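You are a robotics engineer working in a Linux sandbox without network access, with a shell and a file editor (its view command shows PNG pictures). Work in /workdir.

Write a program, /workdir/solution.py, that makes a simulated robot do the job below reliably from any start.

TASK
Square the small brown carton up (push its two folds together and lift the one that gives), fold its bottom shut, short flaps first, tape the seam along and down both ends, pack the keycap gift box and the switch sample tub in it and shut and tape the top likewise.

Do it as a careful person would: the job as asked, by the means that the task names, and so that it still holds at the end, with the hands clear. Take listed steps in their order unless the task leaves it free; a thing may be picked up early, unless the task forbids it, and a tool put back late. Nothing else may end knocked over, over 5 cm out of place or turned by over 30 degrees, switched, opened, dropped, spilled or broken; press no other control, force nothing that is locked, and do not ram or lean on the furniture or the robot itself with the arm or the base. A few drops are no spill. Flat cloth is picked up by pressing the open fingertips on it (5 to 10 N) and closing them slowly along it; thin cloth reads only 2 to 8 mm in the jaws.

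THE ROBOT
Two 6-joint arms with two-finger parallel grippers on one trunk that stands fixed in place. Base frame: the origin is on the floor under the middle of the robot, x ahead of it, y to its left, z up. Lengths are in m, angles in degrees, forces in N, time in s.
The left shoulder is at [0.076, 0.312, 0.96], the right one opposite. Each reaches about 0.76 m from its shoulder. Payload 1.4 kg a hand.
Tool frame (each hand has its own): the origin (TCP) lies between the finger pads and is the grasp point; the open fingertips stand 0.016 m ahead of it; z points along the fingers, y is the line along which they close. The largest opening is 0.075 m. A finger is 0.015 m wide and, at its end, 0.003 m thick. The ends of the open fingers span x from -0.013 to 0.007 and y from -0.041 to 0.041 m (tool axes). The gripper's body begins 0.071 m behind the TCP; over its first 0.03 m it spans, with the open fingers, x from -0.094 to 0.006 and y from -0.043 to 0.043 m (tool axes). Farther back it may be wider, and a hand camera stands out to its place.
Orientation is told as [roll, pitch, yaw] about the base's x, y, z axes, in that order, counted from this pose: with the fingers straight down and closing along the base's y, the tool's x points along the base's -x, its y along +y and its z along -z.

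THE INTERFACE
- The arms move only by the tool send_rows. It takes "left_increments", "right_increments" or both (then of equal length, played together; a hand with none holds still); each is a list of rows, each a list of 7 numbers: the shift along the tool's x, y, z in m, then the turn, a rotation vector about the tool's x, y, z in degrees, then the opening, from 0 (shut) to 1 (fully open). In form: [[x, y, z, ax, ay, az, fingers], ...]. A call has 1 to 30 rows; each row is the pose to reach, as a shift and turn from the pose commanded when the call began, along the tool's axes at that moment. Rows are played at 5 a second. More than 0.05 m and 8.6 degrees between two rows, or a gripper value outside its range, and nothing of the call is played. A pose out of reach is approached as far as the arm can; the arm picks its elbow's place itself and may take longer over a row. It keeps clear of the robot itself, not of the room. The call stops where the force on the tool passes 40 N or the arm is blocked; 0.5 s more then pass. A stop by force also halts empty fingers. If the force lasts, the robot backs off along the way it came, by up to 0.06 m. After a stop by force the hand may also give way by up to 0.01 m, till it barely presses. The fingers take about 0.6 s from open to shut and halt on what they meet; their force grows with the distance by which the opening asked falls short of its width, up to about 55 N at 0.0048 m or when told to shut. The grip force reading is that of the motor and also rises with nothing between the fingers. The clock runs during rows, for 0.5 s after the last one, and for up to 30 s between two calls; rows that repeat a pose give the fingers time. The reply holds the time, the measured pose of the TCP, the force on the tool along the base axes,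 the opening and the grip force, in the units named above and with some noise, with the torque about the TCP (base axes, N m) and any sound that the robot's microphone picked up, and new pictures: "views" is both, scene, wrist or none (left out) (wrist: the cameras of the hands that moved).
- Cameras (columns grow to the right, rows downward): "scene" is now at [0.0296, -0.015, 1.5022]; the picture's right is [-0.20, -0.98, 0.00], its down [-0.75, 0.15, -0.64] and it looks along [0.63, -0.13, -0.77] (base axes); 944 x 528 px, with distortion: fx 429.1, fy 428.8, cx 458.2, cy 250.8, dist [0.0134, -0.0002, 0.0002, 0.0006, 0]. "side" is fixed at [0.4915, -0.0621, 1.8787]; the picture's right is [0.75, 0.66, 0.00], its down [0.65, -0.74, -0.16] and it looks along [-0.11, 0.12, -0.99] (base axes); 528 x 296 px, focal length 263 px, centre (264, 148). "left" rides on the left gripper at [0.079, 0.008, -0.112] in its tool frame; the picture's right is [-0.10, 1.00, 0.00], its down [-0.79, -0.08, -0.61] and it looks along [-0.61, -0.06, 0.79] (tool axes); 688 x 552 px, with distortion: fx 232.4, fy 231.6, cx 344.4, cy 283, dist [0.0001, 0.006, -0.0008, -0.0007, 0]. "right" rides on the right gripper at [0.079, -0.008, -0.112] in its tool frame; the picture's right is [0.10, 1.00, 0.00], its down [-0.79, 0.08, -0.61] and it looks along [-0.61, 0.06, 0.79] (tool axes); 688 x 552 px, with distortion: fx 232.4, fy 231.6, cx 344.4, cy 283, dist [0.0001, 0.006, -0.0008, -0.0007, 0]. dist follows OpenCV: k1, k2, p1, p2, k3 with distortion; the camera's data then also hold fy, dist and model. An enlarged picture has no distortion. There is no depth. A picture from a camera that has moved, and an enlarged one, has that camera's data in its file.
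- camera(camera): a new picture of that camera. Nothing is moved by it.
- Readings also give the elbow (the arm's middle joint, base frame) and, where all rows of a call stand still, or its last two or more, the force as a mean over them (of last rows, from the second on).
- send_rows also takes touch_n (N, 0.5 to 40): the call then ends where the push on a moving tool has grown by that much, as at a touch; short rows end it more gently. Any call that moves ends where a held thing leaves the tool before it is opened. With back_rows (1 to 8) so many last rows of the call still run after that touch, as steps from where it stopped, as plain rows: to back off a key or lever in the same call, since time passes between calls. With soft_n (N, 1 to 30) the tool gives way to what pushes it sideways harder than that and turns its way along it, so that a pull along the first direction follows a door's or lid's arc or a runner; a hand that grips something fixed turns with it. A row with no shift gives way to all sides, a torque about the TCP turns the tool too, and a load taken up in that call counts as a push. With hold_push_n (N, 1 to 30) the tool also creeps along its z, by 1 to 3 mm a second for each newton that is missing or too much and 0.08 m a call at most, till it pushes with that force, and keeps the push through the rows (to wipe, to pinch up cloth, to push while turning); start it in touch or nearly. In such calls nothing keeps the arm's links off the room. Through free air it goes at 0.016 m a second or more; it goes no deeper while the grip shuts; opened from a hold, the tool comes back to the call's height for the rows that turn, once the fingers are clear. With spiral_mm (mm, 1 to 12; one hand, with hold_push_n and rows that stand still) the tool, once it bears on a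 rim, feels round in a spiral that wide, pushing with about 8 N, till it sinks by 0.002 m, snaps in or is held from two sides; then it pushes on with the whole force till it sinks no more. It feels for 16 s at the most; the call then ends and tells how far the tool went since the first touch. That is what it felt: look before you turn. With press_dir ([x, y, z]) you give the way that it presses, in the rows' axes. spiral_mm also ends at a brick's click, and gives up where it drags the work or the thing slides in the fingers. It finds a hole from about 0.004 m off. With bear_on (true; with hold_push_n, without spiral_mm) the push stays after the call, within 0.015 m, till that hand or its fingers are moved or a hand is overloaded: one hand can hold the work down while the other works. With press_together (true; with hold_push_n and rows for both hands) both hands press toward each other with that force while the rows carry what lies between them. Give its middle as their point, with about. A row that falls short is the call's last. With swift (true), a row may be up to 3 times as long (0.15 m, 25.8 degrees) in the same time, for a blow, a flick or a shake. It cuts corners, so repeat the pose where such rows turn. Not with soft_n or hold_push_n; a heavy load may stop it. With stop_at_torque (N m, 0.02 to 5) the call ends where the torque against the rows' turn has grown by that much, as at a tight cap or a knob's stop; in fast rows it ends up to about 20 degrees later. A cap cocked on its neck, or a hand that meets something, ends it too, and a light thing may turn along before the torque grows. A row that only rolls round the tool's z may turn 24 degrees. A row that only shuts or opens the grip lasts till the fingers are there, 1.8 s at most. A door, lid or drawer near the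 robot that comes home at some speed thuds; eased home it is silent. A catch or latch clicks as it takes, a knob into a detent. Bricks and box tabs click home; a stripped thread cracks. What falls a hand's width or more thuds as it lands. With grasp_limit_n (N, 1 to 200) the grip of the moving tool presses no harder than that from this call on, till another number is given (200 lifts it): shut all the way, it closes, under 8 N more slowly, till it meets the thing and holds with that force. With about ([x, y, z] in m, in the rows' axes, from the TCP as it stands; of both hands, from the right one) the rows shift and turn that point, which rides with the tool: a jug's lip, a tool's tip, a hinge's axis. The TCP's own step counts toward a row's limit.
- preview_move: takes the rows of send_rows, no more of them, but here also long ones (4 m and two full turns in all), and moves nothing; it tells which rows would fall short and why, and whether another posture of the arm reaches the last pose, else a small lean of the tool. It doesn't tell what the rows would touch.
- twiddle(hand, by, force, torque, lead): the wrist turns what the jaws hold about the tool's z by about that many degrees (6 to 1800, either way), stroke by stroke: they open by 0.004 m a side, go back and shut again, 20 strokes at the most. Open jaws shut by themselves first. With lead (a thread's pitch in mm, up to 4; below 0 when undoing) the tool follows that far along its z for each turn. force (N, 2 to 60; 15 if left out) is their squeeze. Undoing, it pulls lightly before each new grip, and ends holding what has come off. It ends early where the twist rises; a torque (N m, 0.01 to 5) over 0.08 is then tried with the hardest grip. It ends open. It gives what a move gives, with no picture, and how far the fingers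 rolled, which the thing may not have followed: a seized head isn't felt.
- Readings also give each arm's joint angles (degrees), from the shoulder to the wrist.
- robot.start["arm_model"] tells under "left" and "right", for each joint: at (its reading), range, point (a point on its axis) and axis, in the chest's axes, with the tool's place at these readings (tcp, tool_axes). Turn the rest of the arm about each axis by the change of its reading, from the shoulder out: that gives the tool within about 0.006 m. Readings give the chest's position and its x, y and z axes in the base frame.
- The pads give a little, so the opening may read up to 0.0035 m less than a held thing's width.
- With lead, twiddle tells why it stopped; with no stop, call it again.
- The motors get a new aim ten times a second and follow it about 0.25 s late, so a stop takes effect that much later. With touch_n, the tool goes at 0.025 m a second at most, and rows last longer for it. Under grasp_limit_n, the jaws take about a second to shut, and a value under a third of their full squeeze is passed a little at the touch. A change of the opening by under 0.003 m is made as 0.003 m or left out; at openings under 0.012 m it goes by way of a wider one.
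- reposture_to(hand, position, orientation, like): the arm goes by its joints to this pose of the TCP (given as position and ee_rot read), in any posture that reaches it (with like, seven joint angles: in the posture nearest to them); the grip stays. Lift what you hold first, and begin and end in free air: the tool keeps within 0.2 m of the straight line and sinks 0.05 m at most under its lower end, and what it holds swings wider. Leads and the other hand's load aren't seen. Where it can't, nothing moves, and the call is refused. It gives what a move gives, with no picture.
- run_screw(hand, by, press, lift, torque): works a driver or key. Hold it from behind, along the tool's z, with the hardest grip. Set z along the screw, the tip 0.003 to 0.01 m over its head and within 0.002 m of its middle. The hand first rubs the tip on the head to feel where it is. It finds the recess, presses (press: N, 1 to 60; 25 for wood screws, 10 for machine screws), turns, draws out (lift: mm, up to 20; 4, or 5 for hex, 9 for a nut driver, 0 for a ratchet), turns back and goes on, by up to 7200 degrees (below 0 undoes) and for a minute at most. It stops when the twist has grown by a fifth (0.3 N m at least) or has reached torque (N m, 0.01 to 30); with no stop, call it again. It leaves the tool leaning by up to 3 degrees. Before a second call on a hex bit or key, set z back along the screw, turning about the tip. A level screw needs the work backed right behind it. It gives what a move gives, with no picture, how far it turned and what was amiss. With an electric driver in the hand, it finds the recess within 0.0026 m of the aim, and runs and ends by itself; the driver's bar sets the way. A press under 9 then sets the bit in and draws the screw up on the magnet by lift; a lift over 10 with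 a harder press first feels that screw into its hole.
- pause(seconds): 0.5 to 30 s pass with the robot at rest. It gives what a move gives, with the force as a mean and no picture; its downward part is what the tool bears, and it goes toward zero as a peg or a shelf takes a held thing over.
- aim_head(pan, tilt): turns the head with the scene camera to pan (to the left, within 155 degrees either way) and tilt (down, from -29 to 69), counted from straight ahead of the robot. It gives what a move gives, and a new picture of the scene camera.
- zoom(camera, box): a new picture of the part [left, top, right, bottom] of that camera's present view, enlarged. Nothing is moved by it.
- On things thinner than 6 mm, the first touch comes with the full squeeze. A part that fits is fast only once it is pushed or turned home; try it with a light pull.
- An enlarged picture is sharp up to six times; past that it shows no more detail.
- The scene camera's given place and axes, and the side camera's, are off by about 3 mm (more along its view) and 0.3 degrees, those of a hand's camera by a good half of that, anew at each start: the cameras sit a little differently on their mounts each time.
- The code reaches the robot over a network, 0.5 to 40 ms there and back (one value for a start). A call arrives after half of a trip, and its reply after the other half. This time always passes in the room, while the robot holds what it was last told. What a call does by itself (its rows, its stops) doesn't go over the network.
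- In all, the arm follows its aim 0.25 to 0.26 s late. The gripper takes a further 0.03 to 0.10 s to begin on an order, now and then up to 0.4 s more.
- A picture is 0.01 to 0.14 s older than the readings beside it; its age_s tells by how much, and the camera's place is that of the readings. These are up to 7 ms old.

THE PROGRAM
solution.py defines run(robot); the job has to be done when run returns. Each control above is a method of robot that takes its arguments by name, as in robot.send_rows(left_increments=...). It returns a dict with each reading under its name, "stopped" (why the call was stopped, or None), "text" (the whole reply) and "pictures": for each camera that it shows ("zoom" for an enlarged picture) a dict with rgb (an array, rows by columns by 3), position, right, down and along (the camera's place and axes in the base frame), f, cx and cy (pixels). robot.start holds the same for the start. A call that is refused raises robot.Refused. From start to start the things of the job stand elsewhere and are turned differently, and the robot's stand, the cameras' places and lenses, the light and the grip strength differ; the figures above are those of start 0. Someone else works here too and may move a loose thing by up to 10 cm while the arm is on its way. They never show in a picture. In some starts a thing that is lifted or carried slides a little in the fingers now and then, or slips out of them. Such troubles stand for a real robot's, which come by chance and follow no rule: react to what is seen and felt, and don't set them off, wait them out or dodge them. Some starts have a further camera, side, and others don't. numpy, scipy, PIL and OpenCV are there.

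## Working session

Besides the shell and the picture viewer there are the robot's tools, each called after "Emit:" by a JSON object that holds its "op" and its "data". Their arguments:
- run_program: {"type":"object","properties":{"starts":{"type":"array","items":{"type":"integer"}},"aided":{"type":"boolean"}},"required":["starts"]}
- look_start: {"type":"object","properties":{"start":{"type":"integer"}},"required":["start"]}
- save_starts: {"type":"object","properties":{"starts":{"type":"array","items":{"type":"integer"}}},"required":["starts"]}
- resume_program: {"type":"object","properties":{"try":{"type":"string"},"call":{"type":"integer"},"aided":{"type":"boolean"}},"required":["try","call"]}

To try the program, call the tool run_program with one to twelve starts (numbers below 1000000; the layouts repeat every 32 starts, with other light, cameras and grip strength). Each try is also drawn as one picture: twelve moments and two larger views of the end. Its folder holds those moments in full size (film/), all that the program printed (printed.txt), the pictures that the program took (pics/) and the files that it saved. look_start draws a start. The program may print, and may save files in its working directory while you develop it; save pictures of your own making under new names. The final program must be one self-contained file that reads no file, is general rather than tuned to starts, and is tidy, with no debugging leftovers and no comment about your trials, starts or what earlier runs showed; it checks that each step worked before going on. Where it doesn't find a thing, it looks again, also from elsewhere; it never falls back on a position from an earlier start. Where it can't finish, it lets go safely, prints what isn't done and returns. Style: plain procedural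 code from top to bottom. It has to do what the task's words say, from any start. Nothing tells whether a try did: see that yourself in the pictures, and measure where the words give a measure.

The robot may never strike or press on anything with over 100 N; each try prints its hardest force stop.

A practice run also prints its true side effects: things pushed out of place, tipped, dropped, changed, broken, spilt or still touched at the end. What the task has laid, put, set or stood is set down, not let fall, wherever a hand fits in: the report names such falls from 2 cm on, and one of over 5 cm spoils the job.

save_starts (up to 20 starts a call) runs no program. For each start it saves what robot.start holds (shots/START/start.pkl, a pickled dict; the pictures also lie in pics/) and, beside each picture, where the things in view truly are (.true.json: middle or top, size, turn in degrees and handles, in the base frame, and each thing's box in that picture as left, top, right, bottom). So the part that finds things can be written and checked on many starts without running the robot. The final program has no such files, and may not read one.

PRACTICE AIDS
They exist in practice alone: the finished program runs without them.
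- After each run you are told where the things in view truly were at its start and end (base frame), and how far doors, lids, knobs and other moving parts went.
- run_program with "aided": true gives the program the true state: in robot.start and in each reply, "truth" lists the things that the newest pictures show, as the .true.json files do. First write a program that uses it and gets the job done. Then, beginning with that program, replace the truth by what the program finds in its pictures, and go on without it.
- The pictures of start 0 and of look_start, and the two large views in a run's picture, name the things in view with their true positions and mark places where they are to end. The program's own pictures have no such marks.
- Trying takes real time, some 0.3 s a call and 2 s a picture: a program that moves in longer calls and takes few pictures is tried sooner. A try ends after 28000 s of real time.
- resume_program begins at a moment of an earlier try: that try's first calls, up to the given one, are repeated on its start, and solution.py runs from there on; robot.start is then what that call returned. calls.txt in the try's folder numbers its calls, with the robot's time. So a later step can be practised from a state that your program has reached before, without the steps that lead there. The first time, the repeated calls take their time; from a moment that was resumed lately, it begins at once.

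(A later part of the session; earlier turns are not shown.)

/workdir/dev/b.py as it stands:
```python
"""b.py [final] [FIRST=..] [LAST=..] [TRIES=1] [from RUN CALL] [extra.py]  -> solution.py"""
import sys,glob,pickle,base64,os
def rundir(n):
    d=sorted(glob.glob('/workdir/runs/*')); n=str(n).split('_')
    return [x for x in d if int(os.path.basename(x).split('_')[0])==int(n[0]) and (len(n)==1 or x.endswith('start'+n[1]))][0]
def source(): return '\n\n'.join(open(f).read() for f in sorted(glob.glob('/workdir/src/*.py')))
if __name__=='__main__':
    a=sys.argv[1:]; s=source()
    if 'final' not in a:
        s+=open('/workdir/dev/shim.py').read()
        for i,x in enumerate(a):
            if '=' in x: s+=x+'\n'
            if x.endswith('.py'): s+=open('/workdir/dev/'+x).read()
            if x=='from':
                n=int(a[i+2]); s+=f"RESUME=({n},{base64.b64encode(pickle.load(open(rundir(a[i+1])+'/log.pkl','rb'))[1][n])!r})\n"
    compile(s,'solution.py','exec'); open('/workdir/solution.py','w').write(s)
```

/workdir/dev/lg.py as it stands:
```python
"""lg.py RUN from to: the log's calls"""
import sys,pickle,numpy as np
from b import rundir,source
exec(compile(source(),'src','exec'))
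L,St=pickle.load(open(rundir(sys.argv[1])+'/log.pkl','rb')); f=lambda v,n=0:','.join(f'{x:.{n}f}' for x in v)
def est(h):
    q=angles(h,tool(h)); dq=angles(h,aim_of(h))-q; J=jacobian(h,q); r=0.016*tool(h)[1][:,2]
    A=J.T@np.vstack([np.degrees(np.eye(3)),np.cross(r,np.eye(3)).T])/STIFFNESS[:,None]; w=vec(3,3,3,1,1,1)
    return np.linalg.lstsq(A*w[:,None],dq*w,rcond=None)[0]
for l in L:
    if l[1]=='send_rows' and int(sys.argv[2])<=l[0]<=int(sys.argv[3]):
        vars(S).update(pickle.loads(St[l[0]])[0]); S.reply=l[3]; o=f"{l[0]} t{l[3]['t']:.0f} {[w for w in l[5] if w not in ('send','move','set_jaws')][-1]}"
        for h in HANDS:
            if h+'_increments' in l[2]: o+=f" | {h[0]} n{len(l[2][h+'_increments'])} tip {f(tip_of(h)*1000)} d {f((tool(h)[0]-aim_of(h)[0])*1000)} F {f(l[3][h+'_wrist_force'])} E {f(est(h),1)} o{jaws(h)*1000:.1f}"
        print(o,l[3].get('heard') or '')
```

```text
truly, parts that move: small brown carton back bottom flap turns from 90 (shut) to 0 (open) degrees: 0 at the start, -12.1 to 90.4 on the way, 90 at the end; small brown carton front bottom flap turns from 90 (shut) to 0 (open) degrees: 0 at the start, -2.6 to 90.4 on the way, 90 at the end; small brown carton left bottom flap turns from 90 (shut) to 0 (open) degrees: 0 at the start, -0.8 to 156.1 on the way, 89.7 at the end; small brown carton back wall turns from 90 (shut) to 0 (open) degrees: 178 at the start, 45 to 178 on the way, 92.6 at the end; small brown carton left wall turns from 90 (shut) to 0 (open) degrees: 2 at the start, 2 to 135 on the way, 87.4 at the end; small brown carton back top flap turns from 90 (shut) to 0 (open) degrees: 0 at the start, -4.8 to 90.4 on the way, 90.3 at the end; small brown carton front top flap turns from 90 (shut) to 0 (open) degrees: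 0 at the start, -8.2 to 90.4 on the way, 90.4 at the end; small brown carton left top flap turns from 90 (shut) to 0 (open) degrees: 0 at the start, -1.4 to 154.2 on the way, 93.1 at the end
(7:250) ! slip [ 2.  0. -3.] [ 0. -0. -4.]
(7:265) ! slip [ 2.  0. -2.] [ 0. -0. -4.]
(10:352) While packing the gift box: the left hand has no hold of the gift box.
(10:375) ! inside [36.4  1.9] T [36. -2.]
(12:411) ! in carton gift box [ 45.  -1. -27.] y3 n411 tub [-22. -10. -27.] y69 n411 Kbf=90 fbf=90 lbf=90 rbf=90 ltf=93 rtf=93 Kw=93 lw=87 rw=87
(14:470) ! slip [ 2.  0. -2.] [ 1.  0. -2.]
(14:485) ! slip [ 2.  0. -2.] [ 1.  0. -2.]
(16:523) == END [523] t1012

start 123: the program ran to its end; ended at 974 s after 502 calls; force stops 0; side effects: none; picture: runs/106_start123/film.png
truly, at the start (base frame, m): small brown carton middle [0.384, -0.023, 0.742], turned -84.0 degrees; keycap gift box middle [0.385, 0.183, 0.758], turned 59.0 degrees; small brown carton inside top [0.34, -0.027, 0.818], turned -84.0 degrees; switch sample tub middle [0.547, 0.151, 0.761], turned -153.0 degrees; small brown carton back bottom flap middle [0.312, -0.181, 0.751], turned to 0.0 degrees (shut 90.0, open 0.0); small brown carton back wall middle [0.4, -0.172, 0.751], turned to 178.0 degrees (shut 90.0, open 0.0); small brown carton front bottom flap middle [0.296, -0.032, 0.742], turned to 0.0 degrees (shut 90.0, open 0.0); small brown carton left bottom flap middle [0.296, 0.003, 0.748], turned to 0.0 degrees (shut 90.0, open 0.0); small brown carton left wall middle [0.38, 0.012, 0.748], turned to 2.0 degrees (shut 90.0, open 0.0); small brown carton back top flap middle [0.488, -0.162, 0.751], turned to 0.0 degrees (shut 90.0, open 0.0); folded green t-shirt middle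 [0.436, 0.564, 0.77], turned -89.0 degrees; small brown carton front top flap middle [0.472, -0.013, 0.742], turned to 0.0 degrees (shut 90.0, open 0.0); folded green t-shirt middle [0.433, 0.555, 0.75], turned -91.0 degrees; small brown carton left top flap middle [0.465, 0.021, 0.748], turned to 0.0 degrees (shut 90.0, open 0.0); teal tape gun middle [0.492, -0.451, 0.769], turned -2.0 degrees; macro pad leaflet middle [0.721, -0.15, 0.873], turned 90.0 degrees
truly, at the end (base frame, m): small brown carton middle [0.503, -0.083, 0.792], turned -45.0 degrees; keycap gift box middle [0.481, -0.105, 0.765], turned -42.0 degrees; small brown carton inside top [0.449, -0.138, 0.748], turned -45.0 degrees; switch sample tub middle [0.433, -0.158, 0.765], turned 70.0 degrees; folded green t-shirt middle [0.436, 0.564, 0.77], turned -89.0 degrees; teal tape gun middle [0.485, -0.449, 0.769], turned -2.0 degrees; small brown carton back top flap middle [0.426, -0.17, 0.843], turned to 90.3 degrees (shut 90.0, open 0.0); folded green t-shirt middle [0.433, 0.555, 0.75], turned -91.0 degrees; small brown carton back wall middle [0.4, -0.197, 0.792], turned to 92.6 degrees (shut 90.0, open 0.0); small brown carton right top flap middle [0.503, -0.193, 0.837], turned to 92.8 degrees (shut 90.0, open 0.0); small brown carton right wall middle [0.531, -0.219, 0.792], turned to 87.4 degrees (shut 90.0, open 0.0); small brown carton left top flap middle [0.4, -0.087, 0.839], turned to 90.8 degrees (shut 90.0, open 0.0); small brown carton back bottom flap middle [0.426, -0.17, 0.742], turned to 90.0 degrees (shut 90.0, open 0.0); small brown carton front top flap middle [0.476, -0.111, 0.843], turned to 90.3 degrees (shut 90.0, open 0.0); small brown carton left wall middle [0.372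, -0.062, 0.792], turned to 87.4 degrees (shut 90.0, open 0.0); small brown carton left bottom flap middle [0.4, -0.087, 0.745], turned to 89.7 degrees (shut 90.0, open 0.0)
truly, parts that move: small brown carton back bottom flap turns from 90 (shut) to 0 (open) degrees: 0 at the start, -19.9 to 90.4 on the way, 90 at the end; small brown carton back wall turns from 90 (shut) to 0 (open) degrees: 178 at the start, 45 to 178 on the way, 92.6 at the end; small brown carton front bottom flap turns from 90 (shut) to 0 (open) degrees: 0 at the start, -3.7 to 90.3 on the way, 90 at the end; small brown carton left bottom flap turns from 90 (shut) to 0 (open) degrees: 0 at the start, -0.1 to 150.9 on the way, 89.7 at the end; small brown carton left wall turns from 90 (shut) to 0 (open) degrees: 2 at the start, 2 to 135 on the way, 87.4 at the end; small brown carton back top flap turns from 90 (shut) to 0 (open) degrees: 0 at the start, -4.1 to 90.4 on the way, 90.3 at the end; small brown carton front top flap turns from 90 (shut) to 0 (open) degrees: 0 at the start, -7.3 to 90.3 on the way, 90.3 at the end; small brown carton left top flap turns from 90 (shut) to 0 (open) degrees: 0 at the start, 0 to 150.4 on the way, 90.8 at the end
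(7:239) ! slip [ 1.  0. -5.] [-0.  0. -6.]
(7:254) ! slip [ 0.  0. -5.] [-0.  0. -6.]
(10:350) ! inside [36.4  4.1] T [37.  0.]
(12:390) ! in carton gift box [ 45.   1. -27.] y3 n390 tub [-26.  -3. -27.] y-65 n390 Kbf=90 fbf=90 lbf=90 rbf=90 ltf=92 rtf=93 Kw=93 lw=87 rw=87
(14:449) ! slip [-1.  0. -6.] [-2.  1. -6.]
(14:464) ! slip [-1.  0. -6.] [-2.  1. -6.]
(16:502) == END [502] t974

start 124: the program ran to its end; ended at 1069 s after 543 calls; force stops 0; side effects: none; picture: runs/106_start124/film.png
truly, at the start (base frame, m): small brown carton middle [0.501, -0.103, 0.742], turned -68.0 degrees; keycap gift box middle [0.573, 0.173, 0.758], turned 3.0 degrees; small brown carton inside top [0.459, -0.12, 0.818], turned -68.0 degrees; switch sample tub middle [0.502, 0.091, 0.761], turned 15.0 degrees; small brown carton front bottom flap middle [0.418, -0.136, 0.742], turned to 0.0 degrees (shut 90.0, open 0.0); small brown carton left bottom flap middle [0.409, -0.102, 0.748], turned to 0.0 degrees (shut 90.0, open 0.0); small brown carton back bottom flap middle [0.473, -0.275, 0.751], turned to 0.0 degrees (shut 90.0, open 0.0); folded green t-shirt middle [0.536, 0.514, 0.77], turned -89.0 degrees; small brown carton left wall middle [0.488, -0.071, 0.748], turned to 2.0 degrees (shut 90.0, open 0.0); folded green t-shirt middle [0.533, 0.505, 0.75], turned -91.0 degrees; small brown carton back wall middle [0.556, -0.243, 0.751], turned to 178.0 degrees (shut 90.0, open 0.0); small brown carton left top flap middle [0.567, -0.039, 0.748], turned to 0.0 degrees (shut 90.0, open 0.0); small brown carton front top flap middle [0.583, -0.071, 0.742], turned to 0.0 degrees (shut 90.0, open 0.0); small brown carton back top flap middle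 [0.638, -0.21, 0.751], turned to 0.0 degrees (shut 90.0, open 0.0); teal tape gun middle [0.568, -0.491, 0.769], turned 10.0 degrees
truly, at the end (base frame, m): small brown carton middle [0.532, -0.055, 0.792], turned -38.0 degrees; keycap gift box middle [0.511, -0.08, 0.765], turned -34.0 degrees; small brown carton inside top [0.485, -0.115, 0.748], turned -38.0 degrees; switch sample tub middle [0.471, -0.138, 0.765], turned -51.0 degrees; folded green t-shirt middle [0.536, 0.514, 0.77], turned -89.0 degrees; small brown carton back wall middle [0.443, -0.18, 0.792], turned to 92.5 degrees (shut 90.0, open 0.0); small brown carton back top flap middle [0.466, -0.149, 0.843], turned to 90.3 degrees (shut 90.0, open 0.0); folded green t-shirt middle [0.533, 0.505, 0.75], turned -91.0 degrees; teal tape gun middle [0.562, -0.491, 0.769], turned 9.0 degrees; small brown carton right top flap middle [0.545, -0.164, 0.838], turned to 92.2 degrees (shut 90.0, open 0.0); small brown carton left top flap middle [0.43, -0.07, 0.838], turned to 92.4 degrees (shut 90.0, open 0.0); small brown carton back bottom flap middle [0.466, -0.149, 0.742], turned to 90.0 degrees (shut 90.0, open 0.0); small brown carton right wall middle [0.576, -0.186, 0.792], turned to 87.5 degrees (shut 90.0, open 0.0); small brown carton front top flap middle [0.509, -0.085, 0.843], turned to 90.4 degrees (shut 90.0, open 0.0)
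truly, parts that move: small brown carton front bottom flap turns from 90 (shut) to 0 (open) degrees: 0 at the start, -0.9 to 90.4 on the way, 90 at the end; small brown carton left bottom flap turns from 90 (shut) to 0 (open) degrees: 0 at the start, 0 to 154.6 on the way, 89.7 at the end; small brown carton back bottom flap turns from 90 (shut) to 0 (open) degrees: 0 at the start, -10 to 90.4 on the way, 90 at the end; small brown carton left wall turns from 90 (shut) to 0 (open) degrees: 2 at the start, 2 to 135 on the way, 87.5 at the end; small brown carton back wall turns from 90 (shut) to 0 (open) degrees: 178 at the start, 45 to 178 on the way, 92.5 at the end; small brown carton left top flap turns from 90 (shut) to 0 (open) degrees: 0 at the start, -1.8 to 152.9 on the way, 92.4 at the end; small brown carton front top flap turns from 90 (shut) to 0 (open) degrees: 0 at the start, -8.5 to 90.4 on the way, 90.4 at the end; small brown carton back top flap turns from 90 (shut) to 0 (open) degrees: 0 at the start, -3.9 to 90.4 on the way, 90.3 at the end
(3:133) [133] >> ["left hand out of reach, approached as far as the arm can: row 1 (row 1: the arm can't take that pose from this posture; short by 0.0 m and 4.0 degrees)"]
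(7:242) ! slip [  7.   0. -15.] [-1.  0. -2.]
(7:257) ! slip [  7.   0. -12.] [-1.  0. -2.]
(10:356) ! inside [ 36.3 -10.1] T [ 35. -15.]
(10:366) ! inside [ 34.6 -10.6] T [ 33. -11.]
(10:376) ! inside [34.9 -5.3] T [34. -5.]
(12:430) ! in carton gift box [ 44.   0. -27.] y4 n430 tub [-26.  -4. -27.] y-13 n430 Kbf=90 fbf=90 lbf=90 rbf=90 ltf=92 rtf=92 Kw=93 lw=87 rw=87
(14:490) ! slip [-1.  0. -1.] [-1.  0. -1.]
(14:505) ! slip [-0.  0. -0.] [-1.  0. -1.]
(16:543) == END [543] t1069

start 125: the program ran to its end; ended at 1046 s after 534 calls; force stops 0; side effects: none; picture: runs/106_start125/film.png
truly, at the start (base frame, m): small brown carton middle [0.438, -0.132, 0.742], turned -93.0 degrees; keycap gift box middle [0.434, 0.082, 0.758], turned 84.0 degrees; small brown carton inside top [0.394, -0.13, 0.818], turned -93.0 degrees; switch sample tub middle [0.636, 0.043, 0.761], turned -69.0 degrees; small brown carton left bottom flap middle [0.355, -0.093, 0.748], turned to 0.0 degrees (shut 90.0, open 0.0); small brown carton left wall middle [0.44, -0.097, 0.748], turned to 2.0 degrees (shut 90.0, open 0.0); small brown carton front bottom flap middle [0.35, -0.128, 0.742], turned to 0.0 degrees (shut 90.0, open 0.0); small brown carton right bottom flap middle [0.345, -0.313, 0.744], turned to -0.0 degrees (shut 90.0, open 0.0); small brown carton left top flap middle [0.525, -0.101, 0.748], turned to 0.0 degrees (shut 90.0, open 0.0); small brown carton back bottom flap middle [0.343, -0.278, 0.751], turned to 0.0 degrees (shut 90.0, open 0.0); teal tape gun middle [0.472, -0.571, 0.769], turned 4.0 degrees; small brown carton right wall middle [0.43, -0.317, 0.744], turned to 2.0 degrees (shut 90.0, open 0.0); small brown carton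 front top flap middle [0.527, -0.136, 0.742], turned to 0.0 degrees (shut 90.0, open 0.0); small brown carton back wall middle [0.432, -0.282, 0.751], turned to 178.0 degrees (shut 90.0, open 0.0); small brown carton back top flap middle [0.52, -0.286, 0.751], turned to 0.0 degrees (shut 90.0, open 0.0); folded green t-shirt middle [0.436, 0.464, 0.77], turned -89.0 degrees
truly, at the end (base frame, m): small brown carton middle [0.491, -0.082, 0.792], turned -45.0 degrees; keycap gift box middle [0.471, -0.108, 0.765], turned 136.0 degrees; small brown carton inside top [0.437, -0.136, 0.748], turned -45.0 degrees; switch sample tub middle [0.425, -0.159, 0.765], turned -85.0 degrees; folded green t-shirt middle [0.436, 0.464, 0.77], turned -89.0 degrees; folded green t-shirt middle [0.433, 0.455, 0.75], turned -91.0 degrees; small brown carton back top flap middle [0.414, -0.168, 0.843], turned to 90.3 degrees (shut 90.0, open 0.0); small brown carton back wall middle [0.387, -0.196, 0.792], turned to 92.6 degrees (shut 90.0, open 0.0); small brown carton right top flap middle [0.49, -0.192, 0.838], turned to 91.9 degrees (shut 90.0, open 0.0); teal tape gun middle [0.469, -0.569, 0.769], turned 4.0 degrees; small brown carton right wall middle [0.518, -0.217, 0.792], turned to 87.4 degrees (shut 90.0, open 0.0); small brown carton left top flap middle [0.388, -0.086, 0.838], turned to 91.0 degrees (shut 90.0, open 0.0); small brown carton back bottom flap middle [0.414, -0.168, 0.742], turned to 90.0 degrees (shut 90.0, open 0.0); small brown carton front top flap middle [0.464, -0.109, 0.843], turned to 90.3 degrees (shut 90.0, open 0.0); small brown carton left wall middle [0.359, -0.06, 0.792], turned to 87.4 degrees (shut 90.0, open 0.0); small brown carton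 left bottom flap middle [0.388, -0.086, 0.745], turned to 89.7 degrees (shut 90.0, open 0.0)
truly, parts that move: small brown carton left bottom flap turns from 90 (shut) to 0 (open) degrees: 0 at the start, -0.9 to 152.6 on the way, 89.7 at the end; small brown carton left wall turns from 90 (shut) to 0 (open) degrees: 2 at the start, 2 to 135 on the way, 87.4 at the end; small brown carton front bottom flap turns from 90 (shut) to 0 (open) degrees: 0 at the start, -2.6 to 90.4 on the way, 90 at the end; small brown carton right bottom flap turns from 90 (shut) to 0 (open) degrees: -0 at the start, -0.6 to 152 on the way, 89.8 at the end; small brown carton left top flap turns from 90 (shut) to 0 (open) degrees: 0 at the start, 0 to 151 on the way, 91 at the end; small brown carton back bottom flap turns from 90 (shut) to 0 (open) degrees: 0 at the start, -12.2 to 90.4 on the way, 90 at the end; small brown carton right wall turns from 90 (shut) to 0 (open) degrees: 2 at the start, 2 to 91.3 on the way, 87.4 at the end; small brown carton front top flap turns from 90 (shut) to 0 (open) degrees: 0 at the start, -9.1 to 90.4 on the way, 90.3 at the end
(7:229) While shutting and taping the bottom: a long flap did not fold.
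(7:274) ! slip [ 2.  0. -1.] [ 1.  0. -2.]
(7:289) ! slip [ 2.  0. -0.] [ 1.  0. -2.]
(10:385) ! inside [35.4 -1.8] T [35. -6.]
(12:421) ! in carton gift box [ 44.  -4. -27.] y0 n421 tub [-24.  -7. -27.] y-40 n421 Kbf=90 fbf=90 lbf=90 rbf=90 ltf=91 rtf=92 Kw=93 lw=87 rw=87
(14:481) ! slip [ 2.  0. -2.] [ 1.  1. -3.]
(14:496) ! slip [ 1.  0. -2.] [ 1.  1. -3.]
(16:534) == END [534] t1046

start 126: the program ran to its end; ended at 1150 s after 592 calls; force stops 0; side effects: none; picture: runs/106_start126/film.png
truly, at the start (base frame, m): small brown carton middle [0.353, -0.05, 0.742], turned -72.0 degrees; keycap gift box middle [0.328, 0.211, 0.758], turned 102.0 degrees; small brown carton inside top [0.311, -0.064, 0.818], turned -72.0 degrees; switch sample tub middle [0.52, 0.062, 0.761], turned 52.0 degrees; small brown carton front bottom flap middle [0.269, -0.078, 0.742], turned to 0.0 degrees (shut 90.0, open 0.0); small brown carton left bottom flap middle [0.261, -0.043, 0.748], turned to 0.0 degrees (shut 90.0, open 0.0); small brown carton left wall middle [0.342, -0.017, 0.748], turned to 2.0 degrees (shut 90.0, open 0.0); small brown carton back wall middle [0.4, -0.193, 0.751], turned to 178.0 degrees (shut 90.0, open 0.0); small brown carton back bottom flap middle [0.316, -0.22, 0.751], turned to 0.0 degrees (shut 90.0, open 0.0); small brown carton front top flap middle [0.437, -0.022, 0.742], turned to 0.0 degrees (shut 90.0, open 0.0); small brown carton left top flap middle [0.423, 0.01, 0.748], turned to 0.0 degrees (shut 90.0, open 0.0); small brown carton back top flap middle [0.484, -0.165, 0.751], turned to 0.0 degrees (shut 90.0, open 0.0); macro pad leaflet middle [0.671, -0.15, 0.873], turned 90.0 degrees; teal tape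 gun middle [0.492, -0.476, 0.769], turned 13.0 degrees
truly, at the end (base frame, m): small brown carton middle [0.483, -0.11, 0.792], turned -52.0 degrees; keycap gift box middle [0.456, -0.129, 0.765], turned 130.0 degrees; switch sample tub middle [0.403, -0.176, 0.765], turned -25.0 degrees; folded green t-shirt middle [0.386, 0.565, 0.77], turned -89.0 degrees; small brown carton back top flap middle [0.396, -0.186, 0.843], turned to 90.3 degrees (shut 90.0, open 0.0); folded green t-shirt middle [0.383, 0.555, 0.75], turned -91.0 degrees; small brown carton back wall middle [0.365, -0.209, 0.792], turned to 92.6 degrees (shut 90.0, open 0.0); small brown carton right top flap middle [0.468, -0.219, 0.838], turned to 92.2 degrees (shut 90.0, open 0.0); teal tape gun middle [0.489, -0.475, 0.769], turned 13.0 degrees; small brown carton right wall middle [0.493, -0.248, 0.792], turned to 87.4 degrees (shut 90.0, open 0.0); small brown carton front top flap middle [0.453, -0.133, 0.843], turned to 90.4 degrees (shut 90.0, open 0.0); small brown carton left top flap middle [0.38, -0.1, 0.838], turned to 92.0 degrees (shut 90.0, open 0.0); small brown carton back bottom flap middle [0.396, -0.186, 0.742], turned to 90.0 degrees (shut 90.0, open 0.0); small brown carton left wall middle [0.356, -0.071, 0.792], turned to 87.4 degrees (shut 90.0, open 0.0); small brown carton front bottom flap middle [0.453, -0.133, 0.742], turned to 90.0 degrees (shut 90.0, open 0.0); small brown carton left bottom flap middle [0.38, -0.1, 0.745], turned to 89.7 degrees (shut 90.0, open 0.0)
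truly, parts that move: small brown carton front bottom flap turns from 90 (shut) to 0 (open) degrees: 0 at the start, -3 to 90.4 on the way, 90 at the end; small brown carton left bottom flap turns from 90 (shut) to 0 (open) degrees: 0 at the start, -1.2 to 151.6 on the way, 89.7 at the end; small brown carton left wall turns from 90 (shut) to 0 (open) degrees: 2 at the start, 2 to 135 on the way, 87.4 at the end; small brown carton back wall turns from 90 (shut) to 0 (open) degrees: 178 at the start, 45 to 178 on the way, 92.6 at the end; small brown carton back bottom flap turns from 90 (shut) to 0 (open) degrees: 0 at the start, -13.5 to 90.3 on the way, 90 at the end; small brown carton front top flap turns from 90 (shut) to 0 (open) degrees: 0 at the start, -7.1 to 90.4 on the way, 90.4 at the end; small brown carton left top flap turns from 90 (shut) to 0 (open) degrees: 0 at the start, 0 to 152.4 on the way, 92 at the end; small brown carton back top flap turns from 90 (shut) to 0 (open) degrees: 0 at the start, -5.5 to 90.4 on the way, 90.3 at the end
(1:50) While making room: a move was stopped (stopped in row 10 (left hand): the held thing left the tool; the commanded pose is now the measured one).
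(1:81) While making room: a move was stopped (stopped in row 13 (left hand): the held thing left the tool; the commanded pose is now the measured one).
(7:264) While shutting and taping the bottom: a long flap did not fold.
(7:309) ! slip [-2.  0. -8.] [-2.  0. -7.]
(7:324) ! slip [-2.  0. -9.] [-2.  0. -7.]
(7:340) While shutting and taping the bottom: there is no free way for the right hand.
(10:427) ! inside [36.6  4.5] T [37.  0.]
(11:437) While packing the tub: a move was stopped (stopped in row 4 (left hand): the held thing left the tool; the commanded pose is now the measured one).
(12:478) ! in carton gift box [ 45.   2. -27.] y2 n478 tub [-24.  -3. -27.] y28 n478 Kbf=90 fbf=90 lbf=90 rbf=90 ltf=92 rtf=92 Kw=93 lw=87 rw=87
(14:538) ! slip [-2.  0. -6.] [-2.  1. -6.]
(14:553) ! slip [-2.  0. -6.] [-2.  1. -6.]
(16:592) == END [592] t1150

start 127: the program ran to its end; ended at 1015 s after 518 calls; force stops 0; side effects: none; picture: runs/106_start127/film.png
truly, at the start (base frame, m): small brown carton middle [0.486, -0.192, 0.742], turned -90.0 degrees; keycap gift box middle [0.556, 0.095, 0.758], turned 47.0 degrees; small brown carton inside top [0.442, -0.192, 0.818], turned -90.0 degrees; switch sample tub middle [0.489, -0.021, 0.761], turned 127.0 degrees; small brown carton back bottom flap middle [0.397, -0.342, 0.751], turned to 0.0 degrees (shut 90.0, open 0.0); small brown carton back wall middle [0.486, -0.342, 0.751], turned to 178.0 degrees (shut 90.0, open 0.0); small brown carton front bottom flap middle [0.398, -0.192, 0.742], turned to 0.0 degrees (shut 90.0, open 0.0); small brown carton left bottom flap middle [0.402, -0.157, 0.748], turned to 0.0 degrees (shut 90.0, open 0.0); small brown carton left wall middle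 [0.487, -0.157, 0.748], turned to 2.0 degrees (shut 90.0, open 0.0); small brown carton back top flap middle [0.575, -0.343, 0.751], turned to 0.0 degrees (shut 90.0, open 0.0); small brown carton front top flap middle [0.575, -0.193, 0.742], turned to 0.0 degrees (shut 90.0, open 0.0); folded green t-shirt middle [0.536, 0.414, 0.77], turned -89.0 degrees; small brown carton left top flap middle [0.571, -0.158, 0.748], turned to 0.0 degrees (shut 90.0, open 0.0); folded green t-shirt middle [0.533, 0.405, 0.75], turned -91.0 degrees
truly, at the end (base frame, m): small brown carton middle [0.528, -0.045, 0.792], turned -38.0 degrees; keycap gift box middle [0.511, -0.073, 0.765], turned 141.0 degrees; small brown carton inside top [0.481, -0.105, 0.748], turned -38.0 degrees; switch sample tub middle [0.471, -0.129, 0.765], turned 15.0 degrees
truly, parts that move: small brown carton back bottom flap turns from 90 (shut) to 0 (open) degrees: 0 at the start, -8.4 to 90.4 on the way, 90 at the end; small brown carton back wall turns from 90 (shut) to 0 (open) degrees: 178 at the start, 45 to 178 on the way, 92.6 at the end; small brown carton front bottom flap turns from 90 (shut) to 0 (open) degrees: 0 at the start, -1.9 to 90.4 on the way, 90 at the end; small brown carton left bottom flap turns from 90 (shut) to 0 (open) degrees: 0 at the start, 0 to 152.2 on the way, 89.7 at the end; small brown carton left wall turns from 90 (shut) to 0 (open) degrees: 2 at the start, 2 to 135 on the way, 87.4 at the end; small brown carton back top flap turns from 90 (shut) to 0 (open) degrees: 0 at the start, -4.3 to 90.4 on the way, 90.3 at the end; small brown carton front top flap turns from 90 (shut) to 0 (open) degrees: 0 at the start, -7.4 to 90.3 on the way, 90.3 at the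 end; small brown carton left top flap turns from 90 (shut) to 0 (open) degrees: 0 at the start, 0 to 151.1 on the way, 91.2 at the end
(7:251) ! slip [ 1.  0. -2.] [-0. -0. -4.]
(7:266) ! slip [ 0.  0. -2.] [-0. -0. -4.]
(10:363) ! inside [37.2  0.6] T [36. -3.]
(12:400) ! in carton gift box [ 42.  -4. -27.] y0 n400 tub [-26.  -7. -27.] y53 n400 Kbf=90 fbf=90 lbf=90 rbf=90 ltf=92 rtf=93 Kw=93 lw=87 rw=87
(14:460) ! slip [ 2.  0. -2.] [ 1.  0. -3.]
(14:475) ! slip [ 2.  0. -1.] [ 1.  0. -3.]
(16:518) == END [518] t1014

start 128: the program ran to its end; ended at 981 s after 500 calls; force stops 0; side effects: none; picture: runs/106_start128/film.png
truly, at the start (base frame, m): small brown carton middle [0.525, -0.057, 0.742], turned -105.0 degrees; keycap gift box middle [0.503, 0.188, 0.758], turned -30.0 degrees; small brown carton inside top [0.482, -0.045, 0.818], turned -105.0 degrees; switch sample tub middle [0.381, 0.189, 0.761], turned 99.0 degrees; small brown carton back bottom flap middle [0.399, -0.178, 0.751], turned to 0.0 degrees (shut 90.0, open 0.0); folded green t-shirt middle [0.486, 0.564, 0.77], turned -89.0 degrees; folded green t-shirt middle [0.483, 0.555, 0.75], turned -91.0 degrees; small brown carton front bottom flap middle [0.439, -0.034, 0.742], turned to 0.0 degrees (shut 90.0, open 0.0); small brown carton left bottom flap middle [0.452, -0.001, 0.748], turned to 0.0 degrees (shut 90.0, open 0.0); small brown carton back wall middle [0.485, -0.202, 0.751], turned to 178.0 degrees (shut 90.0, open 0.0); small brown carton left wall middle [0.534, -0.023, 0.748], turned to 2.0 degrees (shut 90.0, open 0.0); small brown carton back top flap middle [0.571, -0.225, 0.751], turned to 0.0 degrees (shut 90.0, open 0.0); small brown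 carton front top flap middle [0.611, -0.081, 0.742], turned to 0.0 degrees (shut 90.0, open 0.0); small brown carton left top flap middle [0.616, -0.046, 0.748], turned to 0.0 degrees (shut 90.0, open 0.0)
truly, at the end (base frame, m): small brown carton middle [0.484, -0.051, 0.792], turned -37.0 degrees; keycap gift box middle [0.463, -0.075, 0.765], turned -34.0 degrees; small brown carton inside top [0.437, -0.112, 0.748], turned -37.0 degrees; switch sample tub middle [0.427, -0.136, 0.765], turned 62.0 degrees; folded green t-shirt middle [0.486, 0.564, 0.77], turned -89.0 degrees; small brown carton back wall middle [0.396, -0.177, 0.792], turned to 92.6 degrees (shut 90.0, open 0.0); small brown carton back top flap middle [0.419, -0.147, 0.843], turned to 90.3 degrees (shut 90.0, open 0.0); teal tape gun middle [0.524, -0.452, 0.769], turned 12.0 degrees; folded green t-shirt middle [0.483, 0.555, 0.75], turned -91.0 degrees; small brown carton right top flap middle [0.498, -0.16, 0.838], turned to 91.6 degrees (shut 90.0, open 0.0); small brown carton right wall middle [0.529, -0.182, 0.792], turned to 87.4 degrees (shut 90.0, open 0.0); small brown carton left top flap middle [0.382, -0.068, 0.837], turned to 93.1 degrees (shut 90.0, open 0.0); small brown carton back bottom flap middle [0.419, -0.147, 0.742], turned to 90.0 degrees (shut 90.0, open 0.0); small brown carton front top flap middle [0.46, -0.081, 0.843], turned to 90.4 degrees (shut 90.0, open 0.0); small brown carton left wall middle [0.35, -0.047, 0.792], turned to 87.4 degrees (shut 90.0, open 0.0)
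truly, parts that move: small brown carton back bottom flap turns from 90 (shut) to 0 (open) degrees: 0 at the start, -10.3 to 90.4 on the way, 90 at the end; small brown carton front bottom flap turns from 90 (shut) to 0 (open) degrees: 0 at the start, -1.8 to 90.4 on the way, 90 at the end; small brown carton left bottom flap turns from 90 (shut) to 0 (open) degrees: 0 at the start, -0.7 to 153.2 on the way, 89.7 at the end; small brown carton back wall turns from 90 (shut) to 0 (open) degrees: 178 at the start, 45 to 178 on the way, 92.6 at the end; small brown carton left wall turns from 90 (shut) to 0 (open) degrees: 2 at the start, 2 to 135 on the way, 87.4 at the end; small brown carton back top flap turns from 90 (shut) to 0 (open) degrees: 0 at the start, -5.8 to 90.4 on the way, 90.3 at the end; small brown carton front top flap turns from 90 (shut) to 0 (open) degrees: 0 at the start, -10.3 to 90.4 on the way, 90.4 at the end; small brown carton left top flap turns from 90 (shut) to 0 (open) degrees: 0 at the start, 0 to 154.2 on the way, 93.1 at the end
(7:241) ! slip [ 1.  0. -2.] [ 1.  1. -2.]
(7:256) ! slip [ 1.  0. -2.] [ 1.  1. -2.]
(10:351) ! inside [36.1  1. ] T [36. -1.]
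(12:388) ! in carton gift box [ 45.   2. -27.] y3 n388 tub [-26.  -7. -27.] y-81 n388 Kbf=90 fbf=90 lbf=90 rbf=90 ltf=93 rtf=92 Kw=93 lw=87 rw=87
(14:448) ! slip [ 1.  0. -3.] [ 0.  1. -3.]
(14:463) ! slip [ 1.  0. -4.] [ 0.  1. -3.]
(16:500) == END [500] t981

start 129: the program ran to its end; ended at 1054 s after 535 calls; force stops 0; side effects: none; picture: runs/106_start129/film.png
truly, at the start (base frame, m): small brown carton middle [0.412, -0.117, 0.742], turned -70.0 degrees; keycap gift box middle [0.54, 0.085, 0.758], turned 14.0 degrees; small brown carton inside top [0.37, -0.132, 0.818], turned -70.0 degrees; switch sample tub middle [0.39, 0.071, 0.761], turned -151.0 degrees; small brown carton front bottom flap middle [0.329, -0.146, 0.742], turned to 0.0 degrees (shut 90.0, open 0.0); small brown carton left bottom flap middle [0.32, -0.112, 0.748], turned to 0.0 degrees (shut 90.0, open 0.0); small brown carton back bottom flap middle [0.379, -0.288, 0.751], turned to 0.0 degrees (shut 90.0, open 0.0); small brown carton left wall middle [0.4, -0.084, 0.748], turned to 2.0 degrees (shut 90.0, open 0.0); small brown carton back wall middle [0.463, -0.258, 0.751], turned to 178.0 degrees (shut 90.0, open 0.0); small brown carton front top flap middle [0.496, -0.087, 0.742], turned to 0.0 degrees (shut 90.0, open 0.0); small brown carton left top flap middle [0.48, -0.055, 0.748], turned to 0.0 degrees (shut 90.0, open 0.0); small brown carton back top flap middle [0.546, -0.228, 0.751], turned to 0.0 degrees (shut 90.0, open 0.0); folded green t-shirt middle [0.436, 0.514, 0.77], turned -89.0 degrees; folded green t-shirt middle [0.433, 0.505, 0.75], turned -91.0 degrees; macro pad leaflet middle [0.721, -0.2, 0.873], turned 90.0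 degrees; teal tape gun middle [0.534, -0.526, 0.769], turned 7.0 degrees
truly, at the end (base frame, m): small brown carton middle [0.486, -0.078, 0.792], turned -43.0 degrees; keycap gift box middle [0.466, -0.103, 0.765], turned -40.0 degrees; small brown carton inside top [0.434, -0.134, 0.748], turned -43.0 degrees; switch sample tub middle [0.42, -0.155, 0.765], turned 164.0 degrees; folded green t-shirt middle [0.436, 0.514, 0.77], turned -89.0 degrees; folded green t-shirt middle [0.433, 0.505, 0.75], turned -91.0 degrees; small brown carton back top flap middle [0.412, -0.167, 0.843], turned to 90.3 degrees (shut 90.0, open 0.0); small brown carton back wall middle [0.386, -0.195, 0.792], turned to 92.5 degrees (shut 90.0, open 0.0); small brown carton right top flap middle [0.489, -0.188, 0.837], turned to 92.7 degrees (shut 90.0, open 0.0); teal tape gun middle [0.532, -0.522, 0.769], turned 7.0 degrees; small brown carton right wall middle [0.517, -0.213, 0.792], turned to 87.5 degrees (shut 90.0, open 0.0); small brown carton left top flap middle [0.383, -0.085, 0.837], turned to 92.5 degrees (shut 90.0, open 0.0); small brown carton back bottom flap middle [0.412, -0.167, 0.742], turned to 90.0 degrees (shut 90.0, open 0.0); small brown carton front top flap middle [0.46, -0.106, 0.843], turned to 90.4 degrees (shut 90.0, open 0.0); small brown carton left wall middle [0.354, -0.06, 0.792], turned to 87.5 degrees (shut 90.0, open 0.0); small brown carton left bottom flap middle [0.383, -0.085, 0.745], turned to 89.7 degrees (shut 90.0, open 0.0)
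truly, parts that move: small brown carton front bottom flap turns from 90 (shut) to 0 (open) degrees: 0 at the start, -4.2 to 90.4 on the way, 90 at the end; small brown carton left bottom flap turns from 90 (shut) to 0 (open) degrees: 0 at the start, -1.3 to 154.2 on the way, 89.7 at the end; small brown carton back bottom flap turns from 90 (shut) to 0 (open) degrees: 0 at the start, -11.9 to 90.4 on the way, 90 at the end; small brown carton left wall turns from 90 (shut) to 0 (open) degrees: 2 at the start, 2 to 135 on the way, 87.5 at the end; small brown carton back wall turns from 90 (shut) to 0 (open) degrees: 178 at the start, 45 to 178 on the way, 92.5 at the end; small brown carton front top flap turns from 90 (shut) to 0 (open) degrees: 0 at the start, -8.9 to 90.4 on the way, 90.4 at the end; small brown carton left top flap turns from 90 (shut) to 0 (open) degrees: 0 at the start, -1.5 to 153.3 on the way, 92.5 at the end; small brown carton back top flap turns from 90 (shut) to 0 (open) degrees: 0 at the start, -5.8 to 90.4 on the way, 90.3 at the end
(7:232) While shutting and taping the bottom: a long flap did not fold.
(7:277) ! slip [-0.  0. -3.] [-1. -1. -3.]
(7:292) ! slip [ 0.  0. -1.] [-1. -1. -3.]
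(10:387) ! inside [35.9  1.6] T [36. -3.]
(12:423) ! in carton gift box [ 46.  -2. -27.] y4 n423 tub [-25.  -5. -27.] y28 n423 Kbf=90 fbf=90 lbf=90 rbf=90 ftf=-2 ltf=93 rtf=93 Kw=92 lw=88 rw=88
(14:483) ! slip [ 6.  0. -4.] [-2. -0. -3.]
(14:498) ! slip [ 6.  0. -3.] [-2. -0. -3.]
(16:535) == END [535] t1054
```

```bash
cd /workdir/dev
cat longs.py; python3 longs.py '106*' | cut -c1-200; python3 lg.py 106_120 272 282 | cut -c1-170; python3 lg.py 106_126 337 350 | cut -c1-170
```

```text
import re,glob,sys,numpy as np
for f in sorted(sum((glob.glob(f'/workdir/runs/{p}/log.txt') for p in sys.argv[1:]),[])):
    prev=None; out=[]; step=0
    for l in open(f):
        m=re.match(r'== (\d+)',l)
        if m: step=int(m[1]); prev=None
        m=re.match(r'\[(\d+)\] carton (-?\d+),(-?\d+) y(-?\d+).* T (-?\d+),(-?\d+),\d+ y(-?\d+)(.*)',l)
        if not m or step not in (7,14): continue
        g=lambda k:int((re.search(k+r'=(-?\d+)',m[8]) or [0,0])[1])
        K,F=(g('Kbf'),g('fbf')) if step==7 else (g('Ktf'),g('ftf'))
        cur=(np.array([int(m[5]),int(m[6])]),int(m[7]),K,F,np.array([int(m[2]),int(m[3])]))
        if prev is not None and max(prev[2:4])<30 and max(K,F)>30:
            a=np.radians(int(m[4])); h=np.array([np.cos(a),np.sin(a)]); d=cur[0]-prev[0]
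            out.append(f'{step}: [{m[1]}] along {d@h:4.0f} side {d@[-h[1],h[0]]:4.0f} dyaw {cur[1]-prev[1]:3d} K{prev[2]}->{K} F{prev[3]}->{F}')
        prev=cur
    print(f.split('/')[-2].ljust(13),' | '.join(out))
106_start118  7: [224] along   -3 side    2 dyaw   1 K17->42 F17->43 | 14: [432] along    0 side    0 dyaw   0 K17->41 F17->44
106_start119  7: [252] along   -5 side    1 dyaw   1 K17->42 F16->42 | 14: [459] along    0 side   -1 dyaw   1 K17->39 F18->44
106_start120  7: [225] along   -8 side    1 dyaw   2 K17->38 F17->44 | 14: [440] along   -1 side    1 dyaw   0 K17->39 F17->42
106_start121  7: [224] along   -6 side    1 dyaw   1 K17->39 F17->44 | 14: [460] along    0 side    0 dyaw   0 K16->40 F17->41
106_start122  7: [233] along   -8 side    1 dyaw   1 K17->39 F16->44 | 14: [454] along    0 side    0 dyaw   0 K16->41 F18->42
106_start123  7: [222] along   -4 side    1 dyaw   1 K17->40 F17->42 | 14: [433] along    1 side    1 dyaw   0 K16->39 F17->42
106_start124  7: [225] along   -7 side   -0 dyaw   2 K17->40 F17->45 | 14: [473] along    0 side    0 dyaw   0 K17->41 F17->44
106_start125  7: [229] along  -56 side    5 dyaw   9 K16->17 F17->41 | 14: [464] along   -3 side   -0 dyaw   1 K16->40 F17->42
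106_start126  7: [264] along  -33 side    7 dyaw   8 K17->21 F16->45 | 14: [521] along    1 side    1 dyaw   0 K16->39 F17->43
106_start127  7: [234] along   -8 side    2 dyaw   2 K17->38 F16->44 | 14: [443] along    2 side    0 dyaw   0 K16->40 F17->43
106_start128  7: [224] along   -4 side    1 dyaw   1 K17->42 F17->43 | 14: [431] along    1 side    1 dyaw   0 K16->40 F17->43
106_start129  7: [232] along  -44 side    4 dyaw   6 K17->20 F16->44 | 14: [466] along   -4 side    1 dyaw   1 K16->41 F17->44
272 t540 tape_seam | r n9 tip 299,17,1136 d -5,-1,-16 F -2,-2,-7 E 0.6,-0.2,2.6 o21.8 
273 t542 tape_seam | l n10 tip 451,-24,967 d -0,1,-2 F 1,-1,0 E -0.1,-0.1,0.2 o0.0 
274 t548 travel | r n30 tip 221,-244,1167 d 0,0,0 F 0,-1,-7 E 0.0,0.0,0.0 o21.8 
276 t551 back_away | l n3 tip 452,2,987 d -1,1,-1 F -4,-0,-2 E 0.1,-0.1,0.4 o0.0 
277 t552 back_away | l n3 tip 455,29,1007 d -0,1,-0 F -4,-1,-1 E 0.3,-1.2,-0.3 o0.0 
278 t556 travel | l n13 tip 303,421,1004 d 0,0,-1 F 4,1,1 E -0.2,-0.1,1.4 o0.0 
279 t558 set_down | r n9 tip 222,-245,1246 d 2,-1,-1 F -1,1,-7 E -0.3,-4.8,0.2 o21.8 
280 t564 travel | r n30 tip 500,-484,988 d -3,-10,3 F -5,4,-5 E 7.0,2.9,-5.4 o21.8 
281 t566 travel | r n7 tip 460,-581,848 d -1,-8,3 F -4,4,-4 E 4.8,2.4,-4.7 o21.8 
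282 t568 lay_gun_down | r n5 tip 463,-581,782 d 1,-8,5 F 2,-2,-3 E 5.0,2.5,-5.5 o21.8 
337 t659 roll_to | r n4 tip 275,-19,1025 d -11,22,-5 F -4,4,-4 E 8.4,-3.5,0.2 o21.7 snap
338 t661 roll_to | r n7 tip 263,-3,1025 d -3,-0,-9 F -1,-2,-5 E 1.4,-0.0,2.7 o21.7 
339 t663 tape_seam | r n9 tip 259,-3,1136 d -3,1,-7 F -0,-1,-8 E 2.0,0.1,2.4 o21.7 
340 t666 tape_seam | l n10 tip 403,-73,967 d 1,1,-1 F -0,0,-1 E -0.0,-0.0,0.5 o0.0 
342 t675 back_away | l n3 tip 409,-48,987 d 0,1,-1 F -1,1,-2 E -0.2,-0.1,0.1 o0.0 
343 t676 back_away | l n3 tip 415,-23,1007 d -1,0,-0 F -6,1,-2 E -0.1,0.1,0.1 o0.0 
344 t679 travel | l n14 tip 305,422,1006 d 1,1,2 F 4,1,1 E 0.1,0.1,-2.7 o0.0 
345 t682 set_down | r n9 tip 258,-2,1215 d -3,2,-8 F 1,-1,-7 E 2.0,-0.2,2.6 o21.7 
346 t691 travel | r n30 tip 240,-467,1149 d -7,6,-12 F 2,1,-6 E 0.9,0.3,2.8 o21.7 
347 t694 travel | r n12 tip 376,-516,836 d -9,-1,-6 F -1,1,-3 E 2.6,1.7,1.4 o21.7 
348 t695 lay_gun_down | r n5 tip 376,-516,767 d -8,-1,-7 F -1,3,-2 E 1.4,1.0,3.1 o21.7 
349 t697 lay_gun_down | r n6 tip 380,-517,757 d 4,-0,3 F -1,2,2 E -0.2,-0.0,-1.5 o21.7 
350 t698 release | r n1 tip 379,-517,757 d 3,0,3 F -1,1,1 E 0.1,0.1,-1.6 o44.9 
```

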